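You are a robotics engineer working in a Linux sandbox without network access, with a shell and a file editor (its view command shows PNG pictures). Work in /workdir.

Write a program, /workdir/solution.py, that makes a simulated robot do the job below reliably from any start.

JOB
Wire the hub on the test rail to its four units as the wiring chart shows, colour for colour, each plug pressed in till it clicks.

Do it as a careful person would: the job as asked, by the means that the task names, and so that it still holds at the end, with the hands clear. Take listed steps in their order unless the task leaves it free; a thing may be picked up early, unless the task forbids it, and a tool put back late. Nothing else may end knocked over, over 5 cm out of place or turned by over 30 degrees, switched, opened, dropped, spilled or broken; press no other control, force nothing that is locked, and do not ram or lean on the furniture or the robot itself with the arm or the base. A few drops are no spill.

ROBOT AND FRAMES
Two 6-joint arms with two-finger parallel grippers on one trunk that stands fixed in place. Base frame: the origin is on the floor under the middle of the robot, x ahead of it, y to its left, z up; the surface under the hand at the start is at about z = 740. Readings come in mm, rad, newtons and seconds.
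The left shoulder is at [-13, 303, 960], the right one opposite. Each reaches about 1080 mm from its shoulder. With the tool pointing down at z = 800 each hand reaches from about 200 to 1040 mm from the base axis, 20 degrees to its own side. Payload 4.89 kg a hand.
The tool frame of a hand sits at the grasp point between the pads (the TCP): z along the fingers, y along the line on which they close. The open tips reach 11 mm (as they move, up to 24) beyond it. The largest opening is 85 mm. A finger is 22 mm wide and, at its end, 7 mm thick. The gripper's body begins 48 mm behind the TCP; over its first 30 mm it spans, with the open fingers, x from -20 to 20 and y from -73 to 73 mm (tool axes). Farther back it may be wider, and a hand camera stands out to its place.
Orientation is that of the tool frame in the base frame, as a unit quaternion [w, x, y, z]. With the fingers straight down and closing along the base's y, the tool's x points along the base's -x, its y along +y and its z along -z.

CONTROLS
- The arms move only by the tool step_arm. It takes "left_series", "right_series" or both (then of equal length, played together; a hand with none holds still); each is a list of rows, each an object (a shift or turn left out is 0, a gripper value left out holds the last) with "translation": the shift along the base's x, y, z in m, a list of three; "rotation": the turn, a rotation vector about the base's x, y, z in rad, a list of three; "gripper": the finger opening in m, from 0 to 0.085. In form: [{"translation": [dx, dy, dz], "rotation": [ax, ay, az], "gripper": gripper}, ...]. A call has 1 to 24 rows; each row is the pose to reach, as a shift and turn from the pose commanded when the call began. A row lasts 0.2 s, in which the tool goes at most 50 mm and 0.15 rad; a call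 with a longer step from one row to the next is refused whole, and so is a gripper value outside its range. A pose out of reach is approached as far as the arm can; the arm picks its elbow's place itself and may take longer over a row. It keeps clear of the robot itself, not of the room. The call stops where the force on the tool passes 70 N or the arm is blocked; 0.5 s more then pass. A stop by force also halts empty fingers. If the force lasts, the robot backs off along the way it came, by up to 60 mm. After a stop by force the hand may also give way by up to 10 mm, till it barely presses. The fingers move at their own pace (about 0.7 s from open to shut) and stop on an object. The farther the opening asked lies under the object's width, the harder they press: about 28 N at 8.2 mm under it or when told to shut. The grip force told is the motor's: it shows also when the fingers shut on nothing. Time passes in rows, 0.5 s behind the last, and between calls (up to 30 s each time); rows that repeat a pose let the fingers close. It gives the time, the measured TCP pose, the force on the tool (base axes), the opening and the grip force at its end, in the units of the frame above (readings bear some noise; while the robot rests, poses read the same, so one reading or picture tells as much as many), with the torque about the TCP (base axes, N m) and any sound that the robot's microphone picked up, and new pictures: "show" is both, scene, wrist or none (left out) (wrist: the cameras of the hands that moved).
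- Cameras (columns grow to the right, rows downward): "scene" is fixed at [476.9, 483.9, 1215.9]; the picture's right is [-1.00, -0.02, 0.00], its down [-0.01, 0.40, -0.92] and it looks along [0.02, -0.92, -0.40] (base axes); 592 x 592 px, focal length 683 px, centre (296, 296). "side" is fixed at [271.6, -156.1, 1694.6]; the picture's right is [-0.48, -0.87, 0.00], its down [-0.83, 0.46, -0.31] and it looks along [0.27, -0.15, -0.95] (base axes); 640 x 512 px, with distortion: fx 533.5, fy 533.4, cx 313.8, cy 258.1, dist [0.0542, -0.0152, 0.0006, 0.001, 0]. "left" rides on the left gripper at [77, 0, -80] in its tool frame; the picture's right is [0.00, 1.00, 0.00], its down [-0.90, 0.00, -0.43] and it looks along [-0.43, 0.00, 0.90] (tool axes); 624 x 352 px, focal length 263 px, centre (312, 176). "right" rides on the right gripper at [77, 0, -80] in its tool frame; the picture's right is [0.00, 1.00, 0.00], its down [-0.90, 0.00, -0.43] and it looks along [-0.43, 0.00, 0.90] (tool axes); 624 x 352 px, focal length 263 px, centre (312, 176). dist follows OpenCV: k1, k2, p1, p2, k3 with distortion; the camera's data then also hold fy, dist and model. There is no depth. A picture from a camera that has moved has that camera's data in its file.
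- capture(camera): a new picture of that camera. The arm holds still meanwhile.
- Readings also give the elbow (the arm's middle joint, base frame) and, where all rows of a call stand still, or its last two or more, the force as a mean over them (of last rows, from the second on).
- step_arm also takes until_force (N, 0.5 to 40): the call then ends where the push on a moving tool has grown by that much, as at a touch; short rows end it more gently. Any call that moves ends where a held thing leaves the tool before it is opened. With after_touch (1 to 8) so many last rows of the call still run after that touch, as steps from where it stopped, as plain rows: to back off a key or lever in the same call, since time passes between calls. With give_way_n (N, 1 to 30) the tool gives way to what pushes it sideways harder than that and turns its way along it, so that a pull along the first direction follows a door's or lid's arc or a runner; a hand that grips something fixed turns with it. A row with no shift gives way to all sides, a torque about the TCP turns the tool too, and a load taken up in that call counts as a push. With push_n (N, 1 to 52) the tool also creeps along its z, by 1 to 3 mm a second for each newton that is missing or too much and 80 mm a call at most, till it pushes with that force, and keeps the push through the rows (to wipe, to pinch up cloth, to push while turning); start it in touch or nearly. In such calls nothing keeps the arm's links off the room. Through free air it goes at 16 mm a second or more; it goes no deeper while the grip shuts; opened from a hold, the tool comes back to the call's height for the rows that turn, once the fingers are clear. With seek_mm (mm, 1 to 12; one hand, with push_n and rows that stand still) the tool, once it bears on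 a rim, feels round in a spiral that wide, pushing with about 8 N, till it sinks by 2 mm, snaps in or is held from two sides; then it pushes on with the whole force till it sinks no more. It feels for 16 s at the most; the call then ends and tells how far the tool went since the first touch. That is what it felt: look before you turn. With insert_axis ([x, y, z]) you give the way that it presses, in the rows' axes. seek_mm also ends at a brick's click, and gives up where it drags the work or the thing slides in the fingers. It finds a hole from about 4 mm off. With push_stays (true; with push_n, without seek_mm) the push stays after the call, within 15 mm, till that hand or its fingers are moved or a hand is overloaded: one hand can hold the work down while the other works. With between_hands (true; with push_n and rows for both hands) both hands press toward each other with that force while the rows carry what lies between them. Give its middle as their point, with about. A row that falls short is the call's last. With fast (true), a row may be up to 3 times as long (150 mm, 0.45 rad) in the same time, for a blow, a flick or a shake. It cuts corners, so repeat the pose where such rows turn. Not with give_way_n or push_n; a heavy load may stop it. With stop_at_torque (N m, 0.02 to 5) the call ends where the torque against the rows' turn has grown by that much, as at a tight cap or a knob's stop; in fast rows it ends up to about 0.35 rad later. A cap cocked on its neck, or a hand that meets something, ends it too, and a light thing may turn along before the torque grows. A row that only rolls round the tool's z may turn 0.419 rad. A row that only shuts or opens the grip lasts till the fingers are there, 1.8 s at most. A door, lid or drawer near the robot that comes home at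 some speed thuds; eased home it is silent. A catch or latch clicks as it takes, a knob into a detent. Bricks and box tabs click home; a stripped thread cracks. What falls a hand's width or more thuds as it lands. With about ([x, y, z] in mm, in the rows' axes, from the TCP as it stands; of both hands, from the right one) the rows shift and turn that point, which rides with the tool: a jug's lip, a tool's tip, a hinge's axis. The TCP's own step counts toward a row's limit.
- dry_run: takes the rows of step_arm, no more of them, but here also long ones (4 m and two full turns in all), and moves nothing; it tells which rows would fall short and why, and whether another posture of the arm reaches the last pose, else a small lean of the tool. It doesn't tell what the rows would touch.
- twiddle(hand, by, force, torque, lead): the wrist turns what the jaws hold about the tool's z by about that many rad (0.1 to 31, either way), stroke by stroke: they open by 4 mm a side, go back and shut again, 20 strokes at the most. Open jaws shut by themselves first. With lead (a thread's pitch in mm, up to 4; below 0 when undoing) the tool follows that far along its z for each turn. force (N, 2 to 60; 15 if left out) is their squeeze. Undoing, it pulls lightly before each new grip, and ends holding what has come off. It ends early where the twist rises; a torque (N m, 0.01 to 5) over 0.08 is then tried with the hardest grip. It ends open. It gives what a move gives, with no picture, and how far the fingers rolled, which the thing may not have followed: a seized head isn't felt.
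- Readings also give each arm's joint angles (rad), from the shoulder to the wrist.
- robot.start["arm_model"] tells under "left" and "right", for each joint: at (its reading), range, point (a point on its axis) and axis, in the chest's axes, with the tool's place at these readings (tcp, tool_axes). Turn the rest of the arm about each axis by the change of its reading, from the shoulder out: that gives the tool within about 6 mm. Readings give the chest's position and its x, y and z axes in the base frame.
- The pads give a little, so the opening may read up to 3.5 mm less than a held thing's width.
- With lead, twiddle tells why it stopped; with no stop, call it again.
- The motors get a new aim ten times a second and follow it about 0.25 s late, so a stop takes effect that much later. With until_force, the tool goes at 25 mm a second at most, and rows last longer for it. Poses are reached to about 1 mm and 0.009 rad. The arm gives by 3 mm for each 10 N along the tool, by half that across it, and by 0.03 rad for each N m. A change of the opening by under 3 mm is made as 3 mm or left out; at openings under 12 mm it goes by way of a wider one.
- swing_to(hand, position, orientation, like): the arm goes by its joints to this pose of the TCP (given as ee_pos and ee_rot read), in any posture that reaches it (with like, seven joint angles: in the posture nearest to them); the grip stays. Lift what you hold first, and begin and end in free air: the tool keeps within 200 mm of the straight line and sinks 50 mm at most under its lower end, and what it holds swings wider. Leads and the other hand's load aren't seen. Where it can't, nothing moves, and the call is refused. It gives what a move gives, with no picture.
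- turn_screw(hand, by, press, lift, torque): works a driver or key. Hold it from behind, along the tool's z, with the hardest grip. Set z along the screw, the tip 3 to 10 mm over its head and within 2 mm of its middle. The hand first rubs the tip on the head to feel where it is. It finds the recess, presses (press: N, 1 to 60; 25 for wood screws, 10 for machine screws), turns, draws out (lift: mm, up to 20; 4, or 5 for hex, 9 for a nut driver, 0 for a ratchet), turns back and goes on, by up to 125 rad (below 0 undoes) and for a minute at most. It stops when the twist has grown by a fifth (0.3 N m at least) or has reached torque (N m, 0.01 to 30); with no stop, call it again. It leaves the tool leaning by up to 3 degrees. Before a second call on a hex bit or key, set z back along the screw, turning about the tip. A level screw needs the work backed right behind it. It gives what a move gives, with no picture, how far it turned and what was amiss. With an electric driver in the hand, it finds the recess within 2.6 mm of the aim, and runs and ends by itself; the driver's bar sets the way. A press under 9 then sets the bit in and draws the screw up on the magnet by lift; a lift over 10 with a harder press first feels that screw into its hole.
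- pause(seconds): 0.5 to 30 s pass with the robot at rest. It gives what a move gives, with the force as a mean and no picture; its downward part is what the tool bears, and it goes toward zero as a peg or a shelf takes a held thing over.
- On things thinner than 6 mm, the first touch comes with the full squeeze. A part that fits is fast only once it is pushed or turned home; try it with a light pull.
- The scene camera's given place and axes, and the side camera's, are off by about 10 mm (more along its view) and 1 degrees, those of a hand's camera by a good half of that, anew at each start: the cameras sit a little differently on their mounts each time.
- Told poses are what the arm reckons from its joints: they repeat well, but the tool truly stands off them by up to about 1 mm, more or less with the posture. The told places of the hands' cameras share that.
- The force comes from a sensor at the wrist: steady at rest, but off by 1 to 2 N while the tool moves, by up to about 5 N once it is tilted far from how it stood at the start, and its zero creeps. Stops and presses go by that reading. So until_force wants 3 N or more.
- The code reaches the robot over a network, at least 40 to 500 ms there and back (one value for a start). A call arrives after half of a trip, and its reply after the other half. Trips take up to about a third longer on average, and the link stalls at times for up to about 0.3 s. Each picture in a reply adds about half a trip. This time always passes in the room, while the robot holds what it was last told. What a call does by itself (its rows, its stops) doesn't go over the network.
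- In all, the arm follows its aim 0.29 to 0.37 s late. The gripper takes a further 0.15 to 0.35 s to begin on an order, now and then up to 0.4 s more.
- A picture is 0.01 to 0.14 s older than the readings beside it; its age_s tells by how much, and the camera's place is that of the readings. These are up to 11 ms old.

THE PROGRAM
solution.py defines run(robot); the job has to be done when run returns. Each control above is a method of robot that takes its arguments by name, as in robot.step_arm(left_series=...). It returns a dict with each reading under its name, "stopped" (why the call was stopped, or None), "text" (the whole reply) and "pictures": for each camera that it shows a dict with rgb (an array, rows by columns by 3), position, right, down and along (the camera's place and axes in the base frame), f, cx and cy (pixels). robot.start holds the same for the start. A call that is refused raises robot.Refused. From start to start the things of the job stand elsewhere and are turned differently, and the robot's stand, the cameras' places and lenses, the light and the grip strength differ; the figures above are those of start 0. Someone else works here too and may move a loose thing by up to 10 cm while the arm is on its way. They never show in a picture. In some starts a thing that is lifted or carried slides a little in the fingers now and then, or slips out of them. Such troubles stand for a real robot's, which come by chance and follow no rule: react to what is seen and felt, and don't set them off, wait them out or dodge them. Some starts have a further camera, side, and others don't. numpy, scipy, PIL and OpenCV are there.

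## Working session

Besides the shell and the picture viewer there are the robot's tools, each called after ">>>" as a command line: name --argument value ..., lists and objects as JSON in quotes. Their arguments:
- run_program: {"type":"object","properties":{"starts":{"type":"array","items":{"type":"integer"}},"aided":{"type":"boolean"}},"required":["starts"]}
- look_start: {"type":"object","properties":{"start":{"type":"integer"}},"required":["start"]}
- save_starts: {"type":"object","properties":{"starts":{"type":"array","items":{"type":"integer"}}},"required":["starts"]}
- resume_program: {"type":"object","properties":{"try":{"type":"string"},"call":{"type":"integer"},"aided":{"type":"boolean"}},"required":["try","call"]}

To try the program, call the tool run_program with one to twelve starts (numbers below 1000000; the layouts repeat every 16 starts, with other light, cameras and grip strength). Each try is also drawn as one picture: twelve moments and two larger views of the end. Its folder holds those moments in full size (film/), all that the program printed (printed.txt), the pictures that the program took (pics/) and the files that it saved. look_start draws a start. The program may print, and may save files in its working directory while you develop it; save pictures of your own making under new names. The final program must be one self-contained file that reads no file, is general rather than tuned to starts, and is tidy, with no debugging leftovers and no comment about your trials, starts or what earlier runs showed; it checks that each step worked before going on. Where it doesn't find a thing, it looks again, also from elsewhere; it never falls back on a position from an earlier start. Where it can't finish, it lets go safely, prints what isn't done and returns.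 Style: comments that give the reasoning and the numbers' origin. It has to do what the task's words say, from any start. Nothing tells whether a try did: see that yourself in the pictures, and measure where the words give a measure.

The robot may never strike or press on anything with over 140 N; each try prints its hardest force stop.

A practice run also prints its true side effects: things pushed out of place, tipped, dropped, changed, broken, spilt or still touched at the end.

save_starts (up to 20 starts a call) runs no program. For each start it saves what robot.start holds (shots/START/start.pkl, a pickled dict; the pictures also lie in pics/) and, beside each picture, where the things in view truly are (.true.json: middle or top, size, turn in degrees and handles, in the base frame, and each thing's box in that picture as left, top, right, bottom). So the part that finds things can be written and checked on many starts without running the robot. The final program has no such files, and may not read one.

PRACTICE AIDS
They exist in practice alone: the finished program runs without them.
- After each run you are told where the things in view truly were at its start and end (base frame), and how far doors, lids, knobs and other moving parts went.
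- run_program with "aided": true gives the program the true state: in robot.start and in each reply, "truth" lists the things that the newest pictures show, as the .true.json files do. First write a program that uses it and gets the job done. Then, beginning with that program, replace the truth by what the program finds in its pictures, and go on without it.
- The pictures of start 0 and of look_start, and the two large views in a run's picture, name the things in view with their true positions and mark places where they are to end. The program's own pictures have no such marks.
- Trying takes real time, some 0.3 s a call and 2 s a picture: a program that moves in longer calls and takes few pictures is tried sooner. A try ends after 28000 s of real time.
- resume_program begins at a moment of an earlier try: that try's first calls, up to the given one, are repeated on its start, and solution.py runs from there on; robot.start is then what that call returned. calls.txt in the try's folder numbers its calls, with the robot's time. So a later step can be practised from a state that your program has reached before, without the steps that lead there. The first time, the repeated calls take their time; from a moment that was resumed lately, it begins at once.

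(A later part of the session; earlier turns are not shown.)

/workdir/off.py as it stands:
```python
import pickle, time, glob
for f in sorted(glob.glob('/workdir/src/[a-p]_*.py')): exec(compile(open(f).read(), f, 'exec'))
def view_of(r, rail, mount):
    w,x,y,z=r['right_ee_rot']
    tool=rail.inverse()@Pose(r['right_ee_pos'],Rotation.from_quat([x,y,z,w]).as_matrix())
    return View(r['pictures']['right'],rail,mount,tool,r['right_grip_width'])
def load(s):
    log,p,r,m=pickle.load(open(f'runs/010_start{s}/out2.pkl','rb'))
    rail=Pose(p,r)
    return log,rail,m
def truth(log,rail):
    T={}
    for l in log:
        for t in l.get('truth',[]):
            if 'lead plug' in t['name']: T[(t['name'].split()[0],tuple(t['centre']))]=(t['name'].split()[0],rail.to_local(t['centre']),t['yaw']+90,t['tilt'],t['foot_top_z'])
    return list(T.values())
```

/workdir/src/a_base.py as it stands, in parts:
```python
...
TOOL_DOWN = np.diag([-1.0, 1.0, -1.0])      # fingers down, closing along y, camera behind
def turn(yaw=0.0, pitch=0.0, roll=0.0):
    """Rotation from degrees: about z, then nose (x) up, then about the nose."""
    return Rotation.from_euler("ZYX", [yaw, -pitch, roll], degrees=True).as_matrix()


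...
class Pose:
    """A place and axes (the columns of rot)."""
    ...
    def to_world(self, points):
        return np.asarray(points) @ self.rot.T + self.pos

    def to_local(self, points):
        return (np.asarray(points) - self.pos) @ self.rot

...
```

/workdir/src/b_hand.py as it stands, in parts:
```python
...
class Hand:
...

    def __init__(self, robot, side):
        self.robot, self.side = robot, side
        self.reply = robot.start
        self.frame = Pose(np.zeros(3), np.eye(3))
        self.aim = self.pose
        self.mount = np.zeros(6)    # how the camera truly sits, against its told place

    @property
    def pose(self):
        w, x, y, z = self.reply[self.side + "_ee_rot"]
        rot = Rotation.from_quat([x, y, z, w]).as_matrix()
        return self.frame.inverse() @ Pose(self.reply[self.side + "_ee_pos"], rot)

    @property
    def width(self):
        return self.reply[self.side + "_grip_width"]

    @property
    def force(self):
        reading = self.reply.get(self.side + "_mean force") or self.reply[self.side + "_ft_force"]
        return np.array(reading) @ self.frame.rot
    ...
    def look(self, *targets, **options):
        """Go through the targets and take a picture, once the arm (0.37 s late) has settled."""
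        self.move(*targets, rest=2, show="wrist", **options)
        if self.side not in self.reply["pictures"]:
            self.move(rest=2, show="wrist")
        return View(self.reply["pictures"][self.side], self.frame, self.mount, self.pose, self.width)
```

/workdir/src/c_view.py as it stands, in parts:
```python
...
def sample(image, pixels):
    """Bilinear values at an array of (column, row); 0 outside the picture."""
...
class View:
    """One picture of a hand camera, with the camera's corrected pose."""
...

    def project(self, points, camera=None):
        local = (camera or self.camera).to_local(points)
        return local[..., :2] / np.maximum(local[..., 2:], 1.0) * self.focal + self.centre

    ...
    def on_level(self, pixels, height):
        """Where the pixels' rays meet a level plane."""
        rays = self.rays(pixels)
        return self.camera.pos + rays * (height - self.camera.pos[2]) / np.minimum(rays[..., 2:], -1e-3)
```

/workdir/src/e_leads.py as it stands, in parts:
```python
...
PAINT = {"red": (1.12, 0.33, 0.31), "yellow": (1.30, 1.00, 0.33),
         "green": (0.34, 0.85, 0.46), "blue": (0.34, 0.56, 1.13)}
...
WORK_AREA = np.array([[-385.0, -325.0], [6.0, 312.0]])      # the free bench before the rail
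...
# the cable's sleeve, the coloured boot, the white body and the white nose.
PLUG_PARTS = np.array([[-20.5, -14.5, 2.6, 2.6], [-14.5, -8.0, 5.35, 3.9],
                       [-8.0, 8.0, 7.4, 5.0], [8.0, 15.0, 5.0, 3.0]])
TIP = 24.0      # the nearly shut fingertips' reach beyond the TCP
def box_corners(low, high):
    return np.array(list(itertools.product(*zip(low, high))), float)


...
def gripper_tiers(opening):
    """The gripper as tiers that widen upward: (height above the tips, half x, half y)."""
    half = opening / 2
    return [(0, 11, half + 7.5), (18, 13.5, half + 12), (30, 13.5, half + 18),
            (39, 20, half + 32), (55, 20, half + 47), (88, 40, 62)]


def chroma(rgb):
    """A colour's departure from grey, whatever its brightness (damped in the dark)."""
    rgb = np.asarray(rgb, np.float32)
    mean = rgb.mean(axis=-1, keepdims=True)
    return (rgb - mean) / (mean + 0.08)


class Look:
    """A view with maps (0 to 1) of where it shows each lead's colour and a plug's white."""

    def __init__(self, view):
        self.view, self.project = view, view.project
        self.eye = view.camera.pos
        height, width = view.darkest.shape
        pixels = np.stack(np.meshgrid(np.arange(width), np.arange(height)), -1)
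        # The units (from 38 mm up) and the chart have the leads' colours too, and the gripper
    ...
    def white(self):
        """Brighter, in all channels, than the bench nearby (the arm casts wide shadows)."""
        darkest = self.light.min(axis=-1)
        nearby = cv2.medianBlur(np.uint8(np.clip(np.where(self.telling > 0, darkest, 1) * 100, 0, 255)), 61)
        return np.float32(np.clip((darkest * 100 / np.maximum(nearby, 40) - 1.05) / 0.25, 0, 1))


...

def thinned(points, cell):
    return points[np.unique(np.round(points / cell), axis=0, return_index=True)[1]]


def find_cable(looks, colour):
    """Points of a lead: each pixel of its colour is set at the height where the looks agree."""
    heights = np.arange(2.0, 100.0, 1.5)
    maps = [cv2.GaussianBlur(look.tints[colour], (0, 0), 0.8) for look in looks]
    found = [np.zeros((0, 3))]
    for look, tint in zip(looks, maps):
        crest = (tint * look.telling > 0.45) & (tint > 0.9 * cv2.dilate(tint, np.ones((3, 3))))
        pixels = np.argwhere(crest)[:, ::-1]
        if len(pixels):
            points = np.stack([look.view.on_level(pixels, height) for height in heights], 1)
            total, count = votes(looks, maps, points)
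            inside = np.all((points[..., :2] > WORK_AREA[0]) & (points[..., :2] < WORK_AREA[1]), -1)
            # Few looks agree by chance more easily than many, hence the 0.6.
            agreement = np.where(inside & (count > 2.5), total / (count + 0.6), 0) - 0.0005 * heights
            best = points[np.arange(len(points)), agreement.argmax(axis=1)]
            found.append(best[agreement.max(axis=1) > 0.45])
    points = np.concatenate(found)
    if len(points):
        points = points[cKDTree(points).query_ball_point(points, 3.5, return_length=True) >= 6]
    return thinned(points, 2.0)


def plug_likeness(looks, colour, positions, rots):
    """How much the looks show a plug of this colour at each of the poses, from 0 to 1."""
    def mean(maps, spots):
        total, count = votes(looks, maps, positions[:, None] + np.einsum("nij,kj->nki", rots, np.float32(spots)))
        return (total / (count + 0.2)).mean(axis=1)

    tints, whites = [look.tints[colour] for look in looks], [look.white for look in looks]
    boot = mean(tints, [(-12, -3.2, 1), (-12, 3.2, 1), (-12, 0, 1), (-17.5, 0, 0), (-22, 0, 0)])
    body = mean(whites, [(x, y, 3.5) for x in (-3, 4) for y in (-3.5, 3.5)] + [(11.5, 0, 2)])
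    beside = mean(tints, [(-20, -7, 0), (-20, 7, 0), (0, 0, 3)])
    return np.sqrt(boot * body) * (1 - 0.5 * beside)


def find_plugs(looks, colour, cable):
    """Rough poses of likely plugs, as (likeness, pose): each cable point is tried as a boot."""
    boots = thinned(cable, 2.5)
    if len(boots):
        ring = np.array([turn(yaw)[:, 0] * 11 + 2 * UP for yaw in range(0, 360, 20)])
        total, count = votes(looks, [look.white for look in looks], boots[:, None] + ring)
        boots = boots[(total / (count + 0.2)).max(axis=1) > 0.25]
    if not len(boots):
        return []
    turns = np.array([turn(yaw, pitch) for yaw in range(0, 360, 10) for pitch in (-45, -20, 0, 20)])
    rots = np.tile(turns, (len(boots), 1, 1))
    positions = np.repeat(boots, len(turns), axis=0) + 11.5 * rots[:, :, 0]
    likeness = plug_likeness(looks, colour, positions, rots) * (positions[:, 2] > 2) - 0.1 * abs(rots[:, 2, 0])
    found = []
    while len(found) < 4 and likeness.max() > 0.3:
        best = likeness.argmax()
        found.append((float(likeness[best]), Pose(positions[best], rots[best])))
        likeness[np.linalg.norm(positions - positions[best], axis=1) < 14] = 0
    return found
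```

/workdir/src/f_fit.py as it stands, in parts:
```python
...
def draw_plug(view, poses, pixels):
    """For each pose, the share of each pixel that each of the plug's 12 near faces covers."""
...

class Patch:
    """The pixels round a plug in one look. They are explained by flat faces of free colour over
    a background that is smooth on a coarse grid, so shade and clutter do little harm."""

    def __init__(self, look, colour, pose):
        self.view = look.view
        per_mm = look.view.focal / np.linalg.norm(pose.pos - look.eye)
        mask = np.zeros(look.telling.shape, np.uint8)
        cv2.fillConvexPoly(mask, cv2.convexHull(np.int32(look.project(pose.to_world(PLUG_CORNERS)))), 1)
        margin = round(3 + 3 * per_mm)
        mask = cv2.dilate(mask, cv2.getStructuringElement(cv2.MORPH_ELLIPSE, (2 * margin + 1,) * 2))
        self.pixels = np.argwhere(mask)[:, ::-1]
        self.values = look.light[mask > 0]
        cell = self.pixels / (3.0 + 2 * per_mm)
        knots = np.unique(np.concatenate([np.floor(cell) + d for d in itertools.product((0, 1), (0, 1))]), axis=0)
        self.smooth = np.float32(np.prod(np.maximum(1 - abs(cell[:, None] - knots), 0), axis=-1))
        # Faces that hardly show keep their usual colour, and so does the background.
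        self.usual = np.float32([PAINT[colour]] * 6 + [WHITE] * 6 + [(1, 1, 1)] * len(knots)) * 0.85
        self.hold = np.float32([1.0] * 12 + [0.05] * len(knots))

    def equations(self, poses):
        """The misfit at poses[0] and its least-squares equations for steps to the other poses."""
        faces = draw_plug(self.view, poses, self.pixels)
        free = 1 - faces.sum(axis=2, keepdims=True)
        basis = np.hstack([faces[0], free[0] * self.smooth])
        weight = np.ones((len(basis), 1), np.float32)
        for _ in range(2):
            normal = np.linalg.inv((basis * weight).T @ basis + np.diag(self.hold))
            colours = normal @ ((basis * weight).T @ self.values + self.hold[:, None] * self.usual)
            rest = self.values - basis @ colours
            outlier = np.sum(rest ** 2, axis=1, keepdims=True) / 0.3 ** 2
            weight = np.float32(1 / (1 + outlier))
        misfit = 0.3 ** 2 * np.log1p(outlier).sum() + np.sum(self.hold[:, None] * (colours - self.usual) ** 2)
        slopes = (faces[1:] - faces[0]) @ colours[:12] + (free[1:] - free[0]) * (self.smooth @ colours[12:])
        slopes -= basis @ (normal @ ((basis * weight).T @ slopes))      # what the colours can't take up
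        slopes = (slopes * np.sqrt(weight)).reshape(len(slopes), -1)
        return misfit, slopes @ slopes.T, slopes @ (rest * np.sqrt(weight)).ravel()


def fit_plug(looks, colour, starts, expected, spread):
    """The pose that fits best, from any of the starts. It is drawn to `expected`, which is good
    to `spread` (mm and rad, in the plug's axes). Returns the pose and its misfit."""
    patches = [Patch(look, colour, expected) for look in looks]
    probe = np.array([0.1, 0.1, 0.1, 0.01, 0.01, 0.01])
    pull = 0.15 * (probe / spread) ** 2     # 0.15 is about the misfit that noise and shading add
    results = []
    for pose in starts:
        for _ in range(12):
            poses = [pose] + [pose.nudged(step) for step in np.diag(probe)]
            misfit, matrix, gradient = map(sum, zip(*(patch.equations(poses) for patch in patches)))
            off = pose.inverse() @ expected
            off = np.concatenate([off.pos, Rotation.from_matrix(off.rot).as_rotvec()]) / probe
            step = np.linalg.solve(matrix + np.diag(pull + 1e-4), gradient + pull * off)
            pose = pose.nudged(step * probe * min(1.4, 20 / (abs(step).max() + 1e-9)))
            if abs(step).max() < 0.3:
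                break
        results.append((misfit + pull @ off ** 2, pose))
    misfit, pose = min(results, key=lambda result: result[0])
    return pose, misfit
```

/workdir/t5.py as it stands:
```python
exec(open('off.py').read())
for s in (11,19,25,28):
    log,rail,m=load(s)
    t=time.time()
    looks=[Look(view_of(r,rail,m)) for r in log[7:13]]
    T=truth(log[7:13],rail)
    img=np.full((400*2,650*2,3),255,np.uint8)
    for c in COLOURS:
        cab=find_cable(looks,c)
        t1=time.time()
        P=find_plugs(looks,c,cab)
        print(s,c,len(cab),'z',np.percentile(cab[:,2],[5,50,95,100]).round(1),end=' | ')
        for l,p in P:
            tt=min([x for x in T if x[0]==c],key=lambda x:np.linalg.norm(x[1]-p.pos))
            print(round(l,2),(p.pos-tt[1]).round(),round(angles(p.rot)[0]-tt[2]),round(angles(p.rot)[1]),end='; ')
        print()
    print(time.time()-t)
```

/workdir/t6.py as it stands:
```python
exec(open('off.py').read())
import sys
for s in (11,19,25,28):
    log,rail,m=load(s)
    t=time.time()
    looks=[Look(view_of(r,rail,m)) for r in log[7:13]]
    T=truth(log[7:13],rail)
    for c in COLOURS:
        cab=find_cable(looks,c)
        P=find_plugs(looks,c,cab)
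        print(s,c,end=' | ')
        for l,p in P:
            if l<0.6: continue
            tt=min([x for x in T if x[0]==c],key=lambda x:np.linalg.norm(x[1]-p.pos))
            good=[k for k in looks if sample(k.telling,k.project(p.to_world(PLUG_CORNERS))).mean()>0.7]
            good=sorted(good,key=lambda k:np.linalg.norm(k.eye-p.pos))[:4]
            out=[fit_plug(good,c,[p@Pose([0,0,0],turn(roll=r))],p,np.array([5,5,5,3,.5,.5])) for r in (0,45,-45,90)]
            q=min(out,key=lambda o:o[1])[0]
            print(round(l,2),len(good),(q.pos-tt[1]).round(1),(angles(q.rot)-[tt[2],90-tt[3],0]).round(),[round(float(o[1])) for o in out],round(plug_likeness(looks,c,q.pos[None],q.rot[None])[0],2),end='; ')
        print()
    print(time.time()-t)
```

View /workdir/v/a.png

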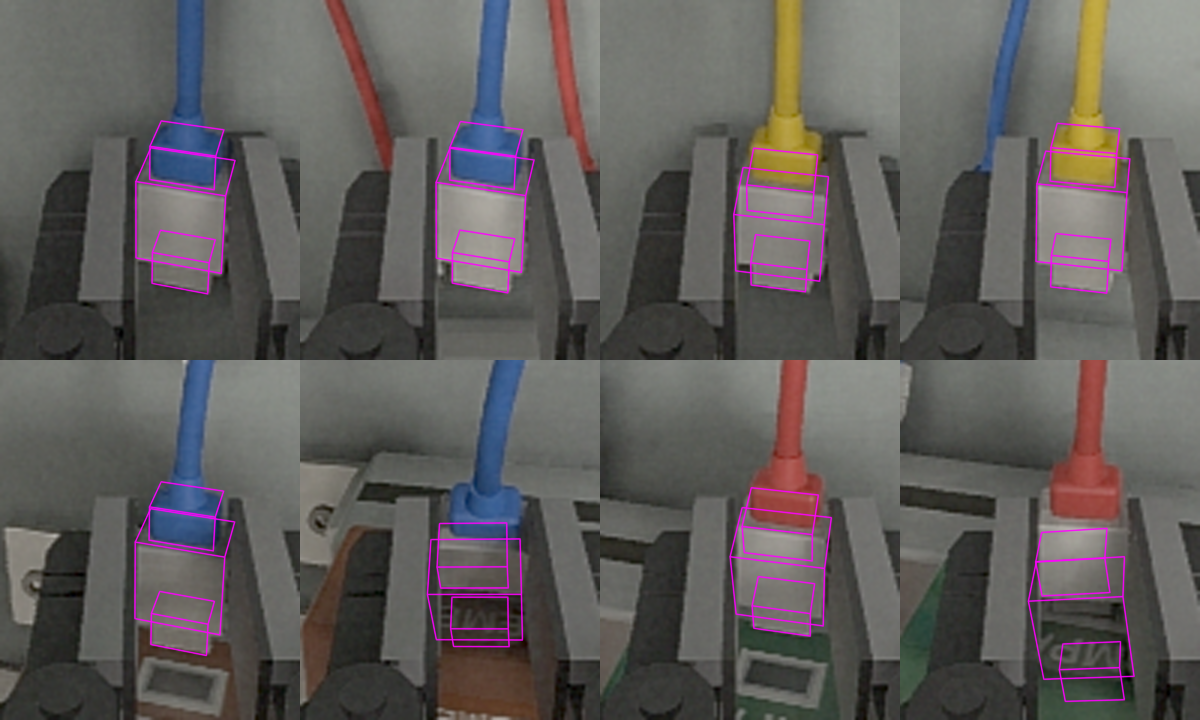

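```bash
cd /workdir && python - <<'E'
s=open('src/f_fit.py').read()
a=s.index('class Patch:'); b=s.index('def fit_plug')
s=s[:a]+'''class Patch:
    """The pixels round a plug in one look, unmixed into the lead's colour and white. They are
    explained by evenly shaded faces over a background that is smooth on a coarse grid, so
    shadows and clutter do little harm."""

    def __init__(self, look, colour, pose):
        self.view = look.view
        per_mm = look.view.focal / np.linalg.norm(pose.pos - look.eye)
        mask = np.zeros(look.telling.shape, np.uint8)
        cv2.fillConvexPoly(mask, cv2.convexHull(np.int32(look.project(pose.to_world(PLUG_CORNERS)))), 1)
        margin = round(3 + 3 * per_mm)
        mask = cv2.dilate(mask, cv2.getStructuringElement(cv2.MORPH_ELLIPSE, (2 * margin + 1,) * 2))
        self.pixels = np.argwhere(mask)[:, ::-1]
        self.values = np.float32(np.linalg.pinv(np.transpose([PAINT[colour], WHITE])) @ look.light[mask > 0].T)
        cell = self.pixels / (3.0 + 2 * per_mm)
        knots = np.unique(np.concatenate([np.floor(cell) + d for d in itertools.product((0, 1), (0, 1))]), axis=0)
        self.smooth = np.float32(np.prod(np.maximum(1 - abs(cell[:, None] - knots), 0), axis=-1))
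        self.ramps = np.float32((self.pixels - look.project(pose.pos)) / (8 * per_mm))
        # The shades' usual values, and how firmly (in pixels' worth) they are held to them: six
        # coloured faces, six white ones, six ramps over the body's faces, and the background.
        counts = (6, 6, 6, len(knots))
        self.usual = np.float32(np.repeat([[0.8, 0, 0, 0], [0, 0.75, 0, 0.6]], counts, axis=1))
        self.hold = np.float32(np.repeat([[2, 100, 100, 0.1], [20, 1, 3, 0.05]], counts, axis=1))

    def equations(self, poses):
        """The misfit at poses[0] and its least-squares equations for steps to the other poses."""
        faces = draw_plug(self.view, poses, self.pixels)
        free = 1 - faces.sum(axis=2)
        faces = np.dstack([faces, faces[..., 6:9] * self.ramps[:, :1], faces[..., 6:9] * self.ramps[:, 1:]])
        basis = np.hstack([faces[0], free[0, :, None] * self.smooth])
        misfit, matrix, gradient = 0, 0, 0
        for values, usual, hold in zip(self.values, self.usual, self.hold):
            weight = np.ones(len(basis), np.float32)
            for _ in range(2):
                weighted = basis.T * weight
                normal = np.linalg.inv(weighted @ basis + np.diag(hold))
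                shades = normal @ (weighted @ values + hold * usual)
                rest = values - basis @ shades
                weight = 1 / (1 + (rest / 0.15) ** 2)
            slopes = (faces[1:] - faces[0]) @ shades[:18] + (free[1:] - free[0]) * (self.smooth @ shades[18:])
            taken_up = (basis @ (normal @ (weighted @ slopes.T))).T        # by a change of the shades
            misfit += -0.15 ** 2 * np.log(weight).sum() + hold @ (shades - usual) ** 2
            matrix += ((slopes - taken_up) * weight) @ slopes.T
            gradient += (slopes * weight) @ rest
        return misfit, matrix, gradient


'''+s[b:]
s=s.replace("pull = 0.15 * (probe / spread) ** 2     # 0.15 is","pull = 0.05 * (probe / spread) ** 2     # 0.05 is")
s=s.replace("np.diag(pull + 1e-4)","np.diag(pull + 5e-5)")
open('src/f_fit.py','w').write(s)
E
python t7.py; python t6.py | cut -c1-230
```

```text
011 0 blue [-8.94  0.7  28.49] [-0.3  3.5 16.8] world [-14.3   3.5   1.7] [ 2.3 -1.6 -4.8] (-15.0, 90) 19 0.8
011 1 blue [-9.31  0.54 28.74] [-0.2  4.2 16.1] world [-14.1   4.1   1. ] [ 2.5 -2.2 -4.6] (-15.0, 90) 22 0.9
011 2 blue [-9.33  0.2  29.05] [-0.3  3.4 16.1] world [-14.3   3.3   1. ] [ 2.7 -2.6 -5.1] (-15.0, 90) 22 0.9
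011 6 yellow [-8.92  0.6  28.5 ] [ 0.3  4.3 15.4] world [-2.   3.9  3.2] [ 3.4 -0.9 -5.6] (-3.0, 90) 20 0.9
011 7 yellow [-9.78  0.09 29.05] [-0.1  6.2 14.2] world [-2.   5.8  2. ] [ 5.  -1.7 -6.5] (-3.0, 90) 22 0.9
011 8 yellow [-9.79  0.52 28.4 ] [-0.3  9.2 14. ] world [-1.5  8.8  1.7] [ 4.4 -1.  -5.6] (-3.0, 90) 21 1.0
012 0 blue [-8.9   0.06 28.06] [ 0.2  3.4 15.5] world [-14.1   3.2   1.5] [ 3.3 -2.3 -5.1] (-15.0, 90) 18 0.9
012 1 blue [-9.15  0.34 28.52] [-0.1  3.6 14.5] world [-14.3   3.4   0.4] [ 2.9 -1.8 -5.7] (-15.0, 90) 21 0.9
012 2 blue [-9.9   0.76 29.59] [-0.5  4.2 15.2] world [0.4 4.  1.1] [ 4.2 -1.8 -6.4] (0.0, 90) 23 0.8
012 3 blue [-7.97  0.61 27.49] [ 1.1  9.8 14.9] world [2.6 8.9 5.1] [ 5.6 -0.3 -1.9] (-1.0, 63) 27 1.0
012 5 red [-5.75  0.31 28.27] [-0.6  6.6 16. ] world [0.9 7.3 1.7] [ 3.7 -1.2 -5.1] (0.0, 90) 22 1.0
012 6 red [-5.28  0.44 28.58] [-0.3  5.4 15.8] world [1.  6.2 1.5] [ 4.2 -1.6 -5.4] (0.0, 90) 26 0.8
012 7 red [-5.6   0.34 28.64] [-0.2  4.6 16.2] world [0.8 5.3 1.9] [ 4.1 -1.6 -5.3] (0.0, 90) 23 0.9
012 8 red [-3.7   0.99 26.55] [ 1.  10.9 11.9] world [ 3.1  9.7 -2.5] [ 2.9 -0.2 -2.5] (-1.0, 84) 21 0.7
11 red | 0.88 3 [ 1.1  0.4 -0.2] [ 1. -0. -0.] [19, 29, 24, 25] 0.88; 0.85 3 [ 1.6  0.4 -0.5] [ 0.  0. -1.] [21, 32, 26, 25] 0.85; 
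11 yellow | 0.94 4 [0.8 0.4 0.3] [-0.  1. -0.] [35, 43, 52, 49] 0.95; 0.94 4 [0.9 0.4 0.2] [-0.  1.  1.] [33, 34, 39, 46] 0.94; 
11 green | 0.91 4 [1.2 0.7 0.5] [ 1.  2. -2.] [25, 26, 25, 31] 0.92; 0.9 3 [1.2 0.5 0.4] [ 1.  2. -2.] [20, 25, 25, 23] 0.91; 0.67 4 [1.2 3.8 0.5] [ 11.  -1. -85.] [58, 57, 42, 50] 0.63; 
11 blue | 0.94 4 [0.4 0.5 0.3] [1. 2. 4.] [24, 30, 25, 31] 0.94; 0.93 4 [0.9 0.2 0. ] [1. 1. 1.] [25, 33, 26, 31] 0.94; 0.61 4 [-1.5  7.2  5.1] [24. 15. 47.] [58, 51, 54, 55] 0.7; 
10.061610221862793
19 red | 0.89 4 [-1.7  1.5 -0.5] [-0.  1. -0.] [27, 41, 26, 36] 0.91; 0.87 4 [-1.1  1.2 -0.4] [-1.  0. -0.] [26, 28, 36, 35] 0.88; 
19 yellow | 0.94 4 [-1.3  0.6 -0.4] [ 0.  1. -0.] [43, 66, 49, 53] 0.94; 0.92 4 [-0.6  1.2 -0.5] [ 0.  1. -0.] [30, 51, 34, 38] 0.93; 
19 green | 0.93 4 [-1.4  1.1 -0.4] [ 0.  0. -1.] [27, 33, 35, 33] 0.93; 0.92 3 [-1.5  1.5 -0.2] [ 0. -0. -2.] [21, 26, 22, 27] 0.92; 0.66 3 [-0.9  2.6  0.8] [ 5.  5. 70.] [38, 30, 29, 24] 0.73; 0.61 4 [-0.6  3.   0.8] [10.  7. 73.
19 blue | 0.91 3 [-1.8  1.2 -0.4] [-1.  0. -1.] [22, 41, 35, 30] 0.91; 0.89 3 [-1.9  1.4 -0.8] [-1. -0. -1.] [23, 37, 46, 36] 0.91; 0.75 3 [-2.   1.3 -0.7] [-1. -0. -0.] [29, 54, 37, 38] 0.91; 0.64 4 [-129.6  -37.1   -2.2] [116.  
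14.5071439743042
25 red | 0.9 4 [0.5 0.1 0.3] [-0.  1.  2.] [26, 40, 38, 36] 0.9; 0.89 3 [-0.1 -0.1  0.6] [-0. -4.  1.] [19, 25, 28, 27] 0.9; 0.62 4 [1.9 4.  4.8] [15. 15. 68.] [48, 48, 48, 45] 0.71; 
25 yellow | 0.93 4 [0.9 0.2 0. ] [-0.  1. -1.] [33, 53, 48, 46] 0.95; 0.92 4 [ 0.9  0.5 -0.1] [-0.  1. -1.] [32, 46, 41, 41] 0.93; 
25 green | 0.9 3 [0.8 0.2 0. ] [0. 1. 5.] [16, 18, 18, 22] 0.91; 0.87 2 [0.6 0.3 0.3] [ 1.  3. -7.] [13, 14, 14, 16] 0.9; 
25 blue | 0.91 4 [ 0.  -0.3  0.1] [-0.  0. -0.] [30, 32, 44, 42] 0.92; 0.91 3 [1.  0.2 0.2] [-1.  1. -1.] [20, 21, 29, 29] 0.92; 
11.168996572494507
28 red | 0.89 4 [-0.2  0.3  0.5] [-0.  0. -1.] [27, 33, 34, 37] 0.91; 0.87 4 [0.2 0.1 0.7] [ 0.  2. -1.] [34, 43, 43, 42] 0.92; 
28 yellow | 0.93 4 [0.1 0.  0.4] [-0.  1. -1.] [37, 62, 58, 41] 0.93; 0.9 4 [-0.4  0.1  0.5] [-1.  2.  0.] [32, 56, 49, 39] 0.94; 
28 green | 0.93 3 [-0.5  0.3  0.6] [ 0.  0. -0.] [18, 23, 26, 26] 0.92; 0.91 4 [-0.6  0.8  0.8] [0. 1. 1.] [24, 34, 38, 34] 0.93; 0.89 4 [-53.6  11.8  -0.3] [179.  -2. -11.] [76, 85, 80, 76] 0.87; 
28 blue | 0.92 4 [ 0.1 -0.2  0.3] [ 0.  1. -0.] [30, 45, 45, 43] 0.93; 0.9 4 [-0.7  0.1  0.3] [ 0.  0. -1.] [32, 48, 45, 38] 0.94; 
12.230205774307251
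```

```bash
cd /workdir && cat > t8.py <<'E'
exec(open('off.py').read())
from scipy.optimize import minimize
sets=[]
for s in (11,19,25,28):
    log,rail,m=load(s)
    looks=[Look(view_of(r,rail,m)) for r in log[1:]]
    for c,p,yaw,tilt,_ in truth(log[7:13],rail):
        p=Pose(p,turn(yaw))
        good=[k for k in looks if sample(k.telling,k.project(p.to_world(PLUG_CORNERS))).mean()>0.95 and np.linalg.norm(k.eye-p.pos)<225]
        if len(good)>=2 and tilt==90:
            q,mis=fit_plug(good,c,[p],p,np.array([5,5,5,3,.5,.5]))
            sets.append([c,good,q,None,np.array([5,5,5,3,.5,.5])])
print(len(sets))
e0=np.load('e0.npy'); rail=Pose([686.6,-269.7,740.1],np.eye(3))
hand=[]
for run,idx in (('011',[(0,'blue',15),(2,'blue',15),(6,'yellow',12),(8,'yellow',12)]),('012',[(1,'blue',14),(2,'blue',14),(5,'red',14),(6,'red',14),(7,'red',14)])):
    log=pickle.load(open(f'runs/{run}_start0/out.pkl','rb'))
    for i,c,r in idx:
        v=view_of(log[i],rail,e0)
        exp=v.tool@Pose([-5 if c!='red' else -2,0,22.7],TOOL_DOWN@turn(roll=r))
        hand.append([c,[Look(v)],exp,exp,np.array([3,1,.05,.002,.002,.002])])
def joint(S,free):
    global PLUG_PARTS
    for it in range(4):
        for s in S: s[2],_=fit_plug(s[1],s[0],[s[2]],s[3] or s[2],s[4])
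        P=[[Patch(k,s[0],s[2]) for k in s[1]] for s in S]
        base=PLUG_PARTS.copy()
        def setp(x):
            a=base.copy()
            a[0,0]+=x[0]; a[0,1]+=x[1]; a[1,0]+=x[1]; a[1,1]+=x[2]; a[2,0]+=x[2]; a[2,1]-=x[2]; a[3,0]-=x[2]; a[3,1]+=x[3]
            a[0,2:]+=x[4]; a[1,2]+=x[5]; a[1,3]+=x[6]; a[2,2]+=x[7]; a[2,3]+=x[8]; a[3,2]+=x[9]; a[3,3]+=x[10]
            return a
        def f(x):
            global PLUG_PARTS
            PLUG_PARTS=setp(x)
            return sum(p.equations([s[2],s[2]])[0] for s,ps in zip(S,P) for p in ps)
        f0=f(np.zeros(11)); x=np.zeros(11)
        for i in range(11):
            d=np.eye(11)[i]*.25
            a,b=f(-d),f(d); cu=a+b-2*f0
            x[i]=np.clip(.25*(a-b)/(2*cu) if cu>0 else .25*np.sign(a-b),-.5,.5)
        print(round(f0,1),round(f(x),1),PLUG_PARTS.round(2).tolist())
P0=PLUG_PARTS.copy()
joint(sets[:14],None)
PLUG_PARTS=P0.copy()
joint(hand,None)
E
time python t8.py
```

```text
24
517.8 458.6 [[-21.0, -14.0, 2.25, 2.25], [-14.0, -8.1, 4.91, 3.4], [-8.1, 8.1, 7.57, 5.44], [8.1, 14.81, 5.11, 2.5]]
446.9 435.0 [[-21.25, -14.09, 2.14, 2.14], [-14.09, -8.09, 5.04, 3.22], [-8.09, 8.09, 7.47, 5.1], [8.09, 15.07, 5.15, 2.71]]
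429.1 423.7 [[-21.5, -14.04, 2.12, 2.12], [-14.04, -8.09, 5.04, 3.0], [-8.09, 8.09, 7.51, 5.07], [8.09, 15.04, 5.16, 2.56]]
422.3 417.5 [[-21.75, -14.12, 2.1, 2.1], [-14.12, -8.08, 5.07, 2.91], [-8.08, 8.08, 7.51, 4.95], [8.08, 15.05, 5.17, 2.5]]
244.8 205.1 [[-20.0, -14.0, 2.1, 2.1], [-14.0, -8.33, 4.87, 3.4], [-8.33, 8.33, 7.15, 5.5], [8.33, 14.5, 4.91, 2.5]]
188.7 182.4 [[-20.5, -13.73, 2.23, 2.23], [-13.73, -8.33, 5.12, 3.33], [-8.33, 8.33, 7.09, 5.32], [8.33, 14.52, 4.95, 2.56]]
181.4 181.0 [[-20.64, -13.76, 2.2, 2.2], [-13.76, -8.3, 5.1, 3.3], [-8.3, 8.3, 7.09, 5.32], [8.3, 14.45, 4.96, 2.52]]
181.0 180.8 [[-20.74, -13.78, 2.19, 2.19], [-13.78, -8.29, 5.09, 3.26], [-8.29, 8.29, 7.09, 5.29], [8.29, 14.47, 4.95, 2.58]]
real	0m52.034s
user	1m37.476s
sys	0m0.814s
```

```bash
cd /workdir && python - <<'E'
s=open('src/e_leads.py').read()
a=s.index('PLUG_PARTS = '); b=s.index('TIP = ')
s=s[:a]+'''PLUG_PARTS = np.array([[-21.0, -14.0, 2.2, 2.2], [-14.0, -8.0, 5.1, 3.1],
                       [-8.0, 8.0, 7.4, 5.0], [8.0, 15.0, 5.1, 2.5]])
'''+s[b:]
open('src/e_leads.py','w').write(s)
E
export OMP_NUM_THREADS=1; python t7.py; python t6.py | cut -c1-150
```

```text
011 0 blue [-5.23  0.51 23.82] [ 0.5  0.  17.5] world [-14.5  -0.1   2.4] [-1.   0.3 -0.2] (-15.0, 90) 16 0.8
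011 1 blue [-5.39  0.4  23.88] [ 0.6  0.2 17.6] world [-14.3   0.    2.5] [-1.  -0.1  0.1] (-15.0, 90) 18 0.9
011 2 blue [-5.270e+00  2.000e-02  2.387e+01] [ 0.6  0.1 16.9] world [-14.4  -0.    1.8] [-0.9 -0.4 -0.1] (-15.0, 90) 19 0.8
011 6 yellow [-5.03  0.38 23.64] [ 1.   0.7 14.9] world [-2.1  0.2  2.8] [-0.4  0.1 -0.8] (-3.0, 90) 17 0.8
011 7 yellow [-5.07  0.03 23.45] [ 1.3  0.9 14.6] world [-1.6  0.4  2.4] [ 0.4 -0.3 -1. ] (-3.0, 90) 19 0.9
011 8 yellow [-4.95  0.52 23.24] [ 1.4  1.  14.7] world [-1.5  0.5  2.5] [-0.4  0.3 -0.5] (-3.0, 90) 19 0.9
012 0 blue [-5.33 -0.11 23.48] [ 0.9  0.4 16.1] world [-14.1   0.    2. ] [ 0.1 -0.5 -0.6] (-15.0, 90) 16 0.9
012 1 blue [-5.18  0.18 23.47] [ 0.7  0.2 14.8] world [-14.4  -0.    0.8] [-0.7  0.2 -0.7] (-15.0, 90) 18 0.8
012 2 blue [-5.29  0.43 23.74] [-0.   0.4 13.6] world [-0.1  0.3 -0.4] [-0.4 -0.7 -0.6] (0.0, 90) 21 0.9
012 3 blue [ 1.82  0.24 22.35] [  3.8 -29.6   8.9] world [ -1.7 -30.4  -2.2] [-4.1  0.2  3.3] (-1.0, 63) 23 0.7
012 5 red [-1.67  0.2  23.53] [ 0.5 -0.1 16.4] world [0.3 0.5 2.1] [-0.5 -0.1 -0.5] (0.0, 90) 19 0.9
012 6 red [-1.25  0.26 23.67] [ 0.6 -0.2 16.1] world [0.4 0.4 1.9] [ 0.1 -0.6 -0.7] (0.0, 90) 22 0.7
012 7 red [-1.33  0.16 23.24] [ 0.8 -0.4 16.4] world [0.5 0.3 2.2] [-0.3 -0.5 -0. ] (0.0, 90) 20 0.9
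012 8 red [ 0.54  0.66 23.38] [ 1.4 -5.1  7.3] world [-0.4 -5.9 -6.9] [-1.3  0.3  0.7] (-1.0, 84) 19 0.9
11 red | 0.88 3 [1.1 0.5 0. ] [ 1. -1.  0.] [15, 26, 16, 24] 0.88; 0.85 3 [ 1.5  0.4 -0.1] [ 0. -1.  0.] [17, 30, 22, 24] 0.85; 
11 yellow | 0.94 4 [0.7 0.4 0.5] [-1. -1. -0.] [31, 31, 44, 45] 0.95; 0.94 4 [0.8 0.4 0.3] [-0. -1.  1.] [28, 28, 38, 45] 0.94; 
11 green | 0.91 4 [1.1 0.7 0.7] [ 1.  1. -0.] [20, 26, 20, 27] 0.92; 0.9 3 [1.1 0.5 0.5] [ 1.  0. -1.] [17, 19, 22, 24] 0.91; 0.67 4 [1.2 4.1 1. ] [ 1
11 blue | 0.94 4 [0.4 0.3 0.3] [1. 0. 2.] [19, 29, 19, 28] 0.93; 0.93 4 [0.9 0.2 0.2] [1. 0. 1.] [20, 31, 20, 29] 0.93; 0.61 4 [-1.1  6.9  4.2] [21. 1
9.745179653167725
19 red | 0.89 4 [-1.8  1.5 -0.1] [-0. -0.  0.] [23, 31, 23, 34] 0.9; 0.87 4 [-1.2  1.2 -0.1] [-1. -0. -0.] [22, 22, 33, 34] 0.88; 
19 yellow | 0.94 4 [-1.4  0.6 -0.2] [ 0. -1. -0.] [40, 62, 40, 54] 0.94; 0.92 4 [-0.7  1.3 -0.3] [ 0. -0.  0.] [28, 49, 28, 40] 0.93; 
19 green | 0.93 4 [-1.4  1.1 -0.2] [-0. -0. -1.] [22, 34, 31, 32] 0.93; 0.92 3 [-1.5  1.5  0. ] [-0. -1. -1.] [18, 27, 20, 25] 0.92; 0.66 3 [-1.3  3.5
19 blue | 0.91 3 [-1.8  1.2 -0. ] [-1. -0. -0.] [19, 38, 31, 31] 0.91; 0.89 3 [-1.9  1.3 -0.4] [-1. -0. -0.] [18, 31, 31, 39] 0.91; 0.75 3 [-1.9  1.2 
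10.044787645339966
25 red | 0.9 4 [0.5 0.  0.6] [-0.  0.  1.] [19, 28, 22, 32] 0.89; 0.89 3 [-0.2 -0.1  0.9] [-0. -4.  0.] [14, 14, 21, 25] 0.89; 0.62 4 [1.8 4.  4.4] [1
25 yellow | 0.93 4 [0.8 0.2 0.2] [-0. -0. -0.] [29, 30, 40, 46] 0.95; 0.92 4 [0.9 0.5 0. ] [-0.  0. -0.] [28, 46, 41, 45] 0.93; 
25 green | 0.9 3 [0.8 0.2 0.2] [0. 0. 2.] [14, 14, 17, 18] 0.91; 0.87 2 [ 0.6 -0.3 -0.4] [0. 1. 1.] [11, 11, 14, 14] 0.9; 
25 blue | 0.91 4 [ 0.  -0.2  0.4] [-0. -0.  0.] [25, 25, 42, 44] 0.91; 0.91 3 [0.9 0.2 0.6] [-1.  0.  1.] [18, 18, 28, 32] 0.91; 
8.031256675720215
28 red | 0.89 4 [-0.3  0.3  0.7] [-0. -1. -1.] [21, 21, 31, 34] 0.9; 0.87 4 [0.  0.1 1. ] [-0.  1. -0.] [29, 29, 39, 39] 0.92; 
28 yellow | 0.93 4 [0.  0.1 0.6] [ 0. -0.  0.] [31, 56, 46, 43] 0.93; 0.9 4 [-0.5  0.   0.6] [-1.  0.  0.] [28, 51, 41, 40] 0.94; 
28 green | 0.93 3 [-0.5  0.3  0.9] [-0. -0. -0.] [14, 14, 23, 23] 0.92; 0.91 4 [-0.6  0.7  1. ] [0. 0. 1.] [19, 19, 34, 32] 0.93; 0.89 4 [-53.6  11.5 
28 blue | 0.92 4 [ 0.  -0.2  0.5] [ 0. -1.  0.] [26, 37, 41, 43] 0.93; 0.9 4 [-0.8  0.1  0.5] [ 0. -1.  0.] [28, 44, 39, 37] 0.93; 
8.62541389465332
```

View /workdir/v/a.png

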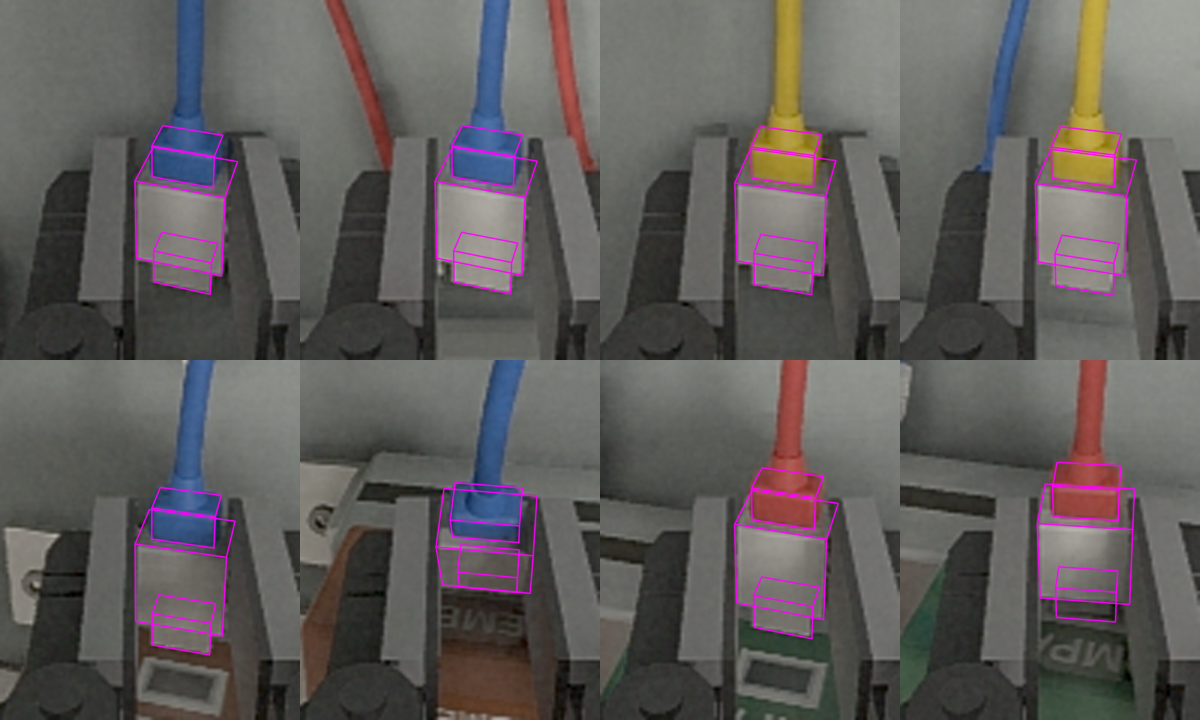

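```bash
cd /workdir && python - <<'E'
# ---- Look: two masks, tint function usable for the chart
s=open('src/e_leads.py').read()
a=s.index('class Look:'); b=s.index('def thinned')
s=s[:a]+'''def tint_maps(light):
    """For each lead, how much of its colour each pixel holds."""
    seen = chroma(cv2.GaussianBlur(light, (0, 0), 0.6))
    strength = np.linalg.norm(seen, axis=-1) + 1e-6
    maps = {}
    for colour, paint in PAINT.items():
        full = chroma(paint)
        hue_match = seen @ full / (strength * np.linalg.norm(full))
        # Red and yellow, the nearest pair, are 45 degrees of hue apart: cut off at about 20.
        maps[colour] = np.clip(strength / np.linalg.norm(full), 0, 1) * np.clip((hue_match - 0.9) / 0.06, 0, 1)
    return maps


class Look:
    """A view with maps of where it shows each lead's colour and a plug's white. A map has two
    layers: the share seen (0 to 1), and whether the pixel can tell anything at all."""

    def __init__(self, view):
        self.view, self.project, self.eye = view, view.project, view.camera.pos
        self.clear = np.ones_like(view.darkest)     # not hidden by the fingers
        tiers = gripper_tiers(view.opening)
        for side, ((low, x, y), (high, _, _)) in itertools.product((-1, 1), zip(tiers[:-1], tiers[1:])):
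            finger = box_corners((-x, side * view.opening / 2, TIP - high), (x, side * y, TIP - low))
            cv2.fillConvexPoly(self.clear, cv2.convexHull(np.int32(view.project(view.tool.to_world(finger)))), 0)
        # The units (from 38 mm up) and the chart behind them have the leads' colours too.
        self.before_rail = self.clear * (view.on_level(view.pixels, 38)[..., 0] < -1)
        on_bench = (self.before_rail > 0) & in_work_area(view.on_level(view.pixels, 0))
        if on_bench.sum() < 2000:
            on_bench[:len(on_bench) // 3] = True
        self.light = view.rgb / np.median(view.rgb[on_bench], axis=0).astype(np.float32)

    @cached_property
    def tints(self):
        return {colour: np.dstack([tint * self.before_rail, self.before_rail])
                for colour, tint in tint_maps(self.light).items()}

    @cached_property
    def white(self):
        """Brighter, in all channels, than the bench nearby (the arm casts wide shadows)."""
        darkest = self.light.min(axis=-1)
        nearby = cv2.medianBlur(np.uint8(np.clip(np.where(self.before_rail, darkest, 1) * 100, 0, 255)), 61)
        share = np.clip((darkest * 100 / np.maximum(nearby, 40) - 1.05) / 0.25, 0, 1)
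        return np.float32(np.dstack([share * self.clear, self.clear]))


def in_work_area(points):
    return np.all((points[..., :2] > WORK_AREA[0]) & (points[..., :2] < WORK_AREA[1]), -1)


def votes(looks, maps, points):
    """The sum of the maps at these points over the looks that show them, and how many do."""
    both = sum(sample(values, look.project(points)) for look, values in zip(looks, maps))
    return both[..., 0], both[..., 1]


'''+s[b:]
s=s.replace('''    for look, tint in zip(looks, maps):
        crest = (tint * look.telling > 0.45) & (tint > 0.9 * cv2.dilate(tint, np.ones((3, 3))))
''','''    for look, layers in zip(looks, maps):
        tint = layers[..., 0]
        crest = (tint > 0.45) & (tint > 0.9 * cv2.dilate(tint, np.ones((3, 3))))
''')
s=s.replace('''            inside = np.all((points[..., :2] > WORK_AREA[0]) & (points[..., :2] < WORK_AREA[1]), -1)
''','')
s=s.replace("np.where(inside & (count > 2.5)","np.where(in_work_area(points) & (count > 2.5)")
a=s.index('    tints, whites ='); b=s.index('def find_plugs')
s=s[:a]+'''    tints, whites = [look.tints[colour] for look in looks], [look.white for look in looks]
    boot = mean(tints, [(-11.5, -3.2, 1), (-11.5, 3.2, 1), (-11.5, 0, 1), (-17, 0, 0), (-22, 0, 0)])
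    body = mean(whites, [(x, y, 3.5) for x in (-3, 4) for y in (-3.5, 3.5)])
    nose = mean(whites, [(12, -2, 1.5), (12, 2, 1.5)])
    beside = mean(tints, [(-20, -7, 0), (-20, 7, 0), (0, 0, 3)])
    return np.sqrt(boot * body) * (0.7 + 0.3 * nose) * (1 - 0.5 * beside)


'''+s[b:]
s=s.replace("[(0, 11, half + 7.5),","[(0, 11, half + 7),")
open('src/e_leads.py','w').write(s)
s=open('src/f_fit.py').read()
s=s.replace("look.telling.shape","look.clear.shape")
open('src/f_fit.py','w').write(s)
s=open('src/c_view.py').read()
s=s.replace('''    def project(self''','''    @property
    def pixels(self):
        rows, columns = self.darkest.shape
        return np.stack(np.meshgrid(np.arange(columns), np.arange(rows)), -1)

    def project(self''')
open('src/c_view.py','w').write(s)
E
sed -i 's/k.telling/k.clear/' t6.py t8.py; python t5.py | cut -c1-150 | tail -6
cat > t9.py <<'E'
exec(open('off.py').read())
log,rail,m=load(11)
base=log[8]
def fake(cam,yaw,pitch):
    rot=turn(yaw,pitch)@TOOL_DOWN
    tool=Pose(np.array(cam)-rot@[77,0,-80],rot)
    pic=dict(base['pictures']['right']); pic.update(position=cam,right=rot@[0,1,0],down=rot@[-.9,0,-.43],along=rot@[-.43,0,.9])
    return Look(View(pic,Pose([0,0,0],np.eye(3)),np.zeros(6),tool,0))
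def cover(S):
    L=[fake(*s) for s in S]
    print([ (l.view.tool.to_world([0,0,-242])[1].round(), l.view.tool.to_world([0,0,24])[2].round()) for l in L])
    x,y=np.meshgrid(np.arange(-370,0,30.),np.arange(300,-321,-30.),indexing='ij')
    out=[]
    for z in (3,54):
        P=np.stack([x-2,y,x*0+z],-1)
        _,c=votes(L,[l.tints['red'] for l in L],P)
        out.append([''.join(str(int(round(v))) for v in r) for r in c[::-1]])
    for a,b in zip(*out): print(a,' ',b)
cover([((-50,-140,270),0,-20),((-75,0,270),0,-15),((-50,160,270),0,-20),((-220,170,270),0,-20),((-250,20,270),0,-20),((-220,-140,270),0,-20)])
cover([((-40,-140,290),0,-25),((-60,-20,290),0,-20),((-40,130,290),0,-25),((-210,170,290),0,-25),((-240,20,290),0,-25),((-150,-220,290),90,-20)])
cover([((-40,-140,290),0,-25),((-60,-10,290),0,-20),((-40,130,290),0,-25),((-170,240,290),-90,-20),((-240,80,290),0,-25),((-220,-100,290),0,-25),((-150,-230,290),90,-20)])
E
python t9.py
```

```text
1.044517993927002
28 red 553 z [ 2.   3.5  8.  12.5] | 0.86 [-2.  1.  2.] 0 0; 0.86 [-0.  1.  4.] 0 0; 
28 yellow 424 z [ 2.   3.5  9.5 12.5] | 0.9 [-2. -1.  1.] 6 0; 0.9 [-4. -1.  1.] 0 0; 0.37 [ 1. -9. 12.] -40 20; 0.36 [-26.  -4.  -1.] 140 0; 
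28 green 591 z [ 2.   3.5  8.  11. ] | 0.91 [ 1.  1. -1.] 3 0; 0.88 [-2.  1.  2.] 3 0; 0.86 [-54.  10.   1.] 183 0; 0.37 [-66.   2.  -1.] 93 0; 
28 blue 563 z [ 2.   3.5  8.  11. ] | 0.91 [-0. -1.  2.] 0 0; 0.89 [-2.  0.  1.] 0 0; 0.3 [-5. -9. 11.] -50 20; 
1.0424377918243408
[(np.float64(-140.0), np.float64(146.0)), (np.float64(0.0), np.float64(150.0)), (np.float64(160.0), np.float64(146.0)), (np.float64(170.0), np.float64(146.0)), (np.float64(20.0), np.float64(146.0)), (np.float64(-140.0), np.float64(146.0))]
222234433333344422222   112222233333332222211
332234443333444422333   112222233333332222211
433234444554444423334   112222344334442222211
433345444554445433344   223322345555432233322
344445555555555444443   232333345555443333322
344446666556666444443   233434555555554344322
333335555455555333333   122222233233322222211
222223333333333222221   122222233333322222111
222223333333333222221   122222233333322222111
222223333333333222221   122222233333322222111
222223333333333222221   112222233333322222111
222223333333333222221   001111111111111111000
111111111111111111110   000000000000000000000
[(np.float64(-140.0), np.float64(163.0)), (np.float64(-20.0), np.float64(166.0)), (np.float64(130.0), np.float64(163.0)), (np.float64(170.0), np.float64(163.0)), (np.float64(20.0), np.float64(163.0)), (np.float64(-92.0), np.float64(166.0))]
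222233333333344444333   112222333333344433333
222233333333445544333   112222333333334333333
332233333333445544444   112222333334443333332
433233333444445544444   223322333344443344432
444444444444445554444   333322334444443344432
444445555445555554444   334433544444454344432
444455555455556654444   333333444334443333322
333344444444445543333   122222222222221222211
222222222222223322222   122222222222222222211
222222222222233322222   122222222222232222211
222222222222233322222   122222222222232222211
222222222222233322222   122222222222332222211
222222222222333322222   011111111112222222211
[(np.float64(-140.0), np.float64(163.0)), (np.float64(-10.0), np.float64(166.0)), (np.float64(130.0), np.float64(163.0)), (np.float64(112.0), np.float64(166.0)), (np.float64(80.0), np.float64(163.0)), (np.float64(-100.0), np.float64(163.0)), (np.float64(-102.0), np.float64(166.0))]
333344443333344444333   232333433333334433332
334455433333334444333   233333433333334333332
334455433333334554433   223344433333333333333
434455444433333554544   333344443333334443333
445555444433444454544   333343444433344344443
445565544555544565544   334443444445544454443
445565545555555665544   333343433444444443333
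334455444444445554433   222223222222222332222
222333222222223333322   222223222222222332222
222333222222233333322   222223322222223332222
222333332222233333322   222223322222223332222
222333332222233333322   222223322222233332222
222333332222333333322   222223332222333332222
```

```bash
cd /workdir && sed -i '/^cover(/d' t9.py && cat >> t9.py <<'E'
cover([((-45,-140,290),0,-20),((-60,10,290),0,-20),((-45,160,290),0,-20),((-190,190,290),0,-20),((-250,70,290),0,-20),((-170,-50,290),0,-20),((-240,-140,290),0,-20)])
log,rail,m=load(28)
ims=[]
for r in log[7:10]:
    v=view_of(r,rail,m); c=v.project(rail.to_local([670,-325,745])).astype(int)
    ims.append(cv2.resize(np.uint8(v.rgb[max(c[1]-70,0):,max(c[0]-60,0):][:140,:120]),(360,420),interpolation=cv2.INTER_CUBIC))
cv2.imwrite('v/a.png',np.hstack(ims)[...,::-1])
E
python t9.py
```

```text
[(np.float64(-140.0), np.float64(166.0)), (np.float64(10.0), np.float64(166.0)), (np.float64(160.0), np.float64(166.0)), (np.float64(190.0), np.float64(166.0)), (np.float64(70.0), np.float64(166.0)), (np.float64(-50.0), np.float64(166.0)), (np.float64(-140.0), np.float64(166.0))]
333455543333444433333   123333333333333222232
333455543444444444443   123333443344442233332
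333455555554455544443   322334556444442444322
455556666665466644454   343334666555454444322
455666666666766645554   344545666666664444333
455577766777777655554   344555766677774455433
455577777777777655554   222333443444433333222
233344444444444333332   222333444444433333222
233344444444444333322   222333444444433332222
233344444444444333322   222333444444433332222
233344444444444333322   222222333333322221111
222233333333333222211   111111222222222221111
111122222222222222211   111111111111111110000
```

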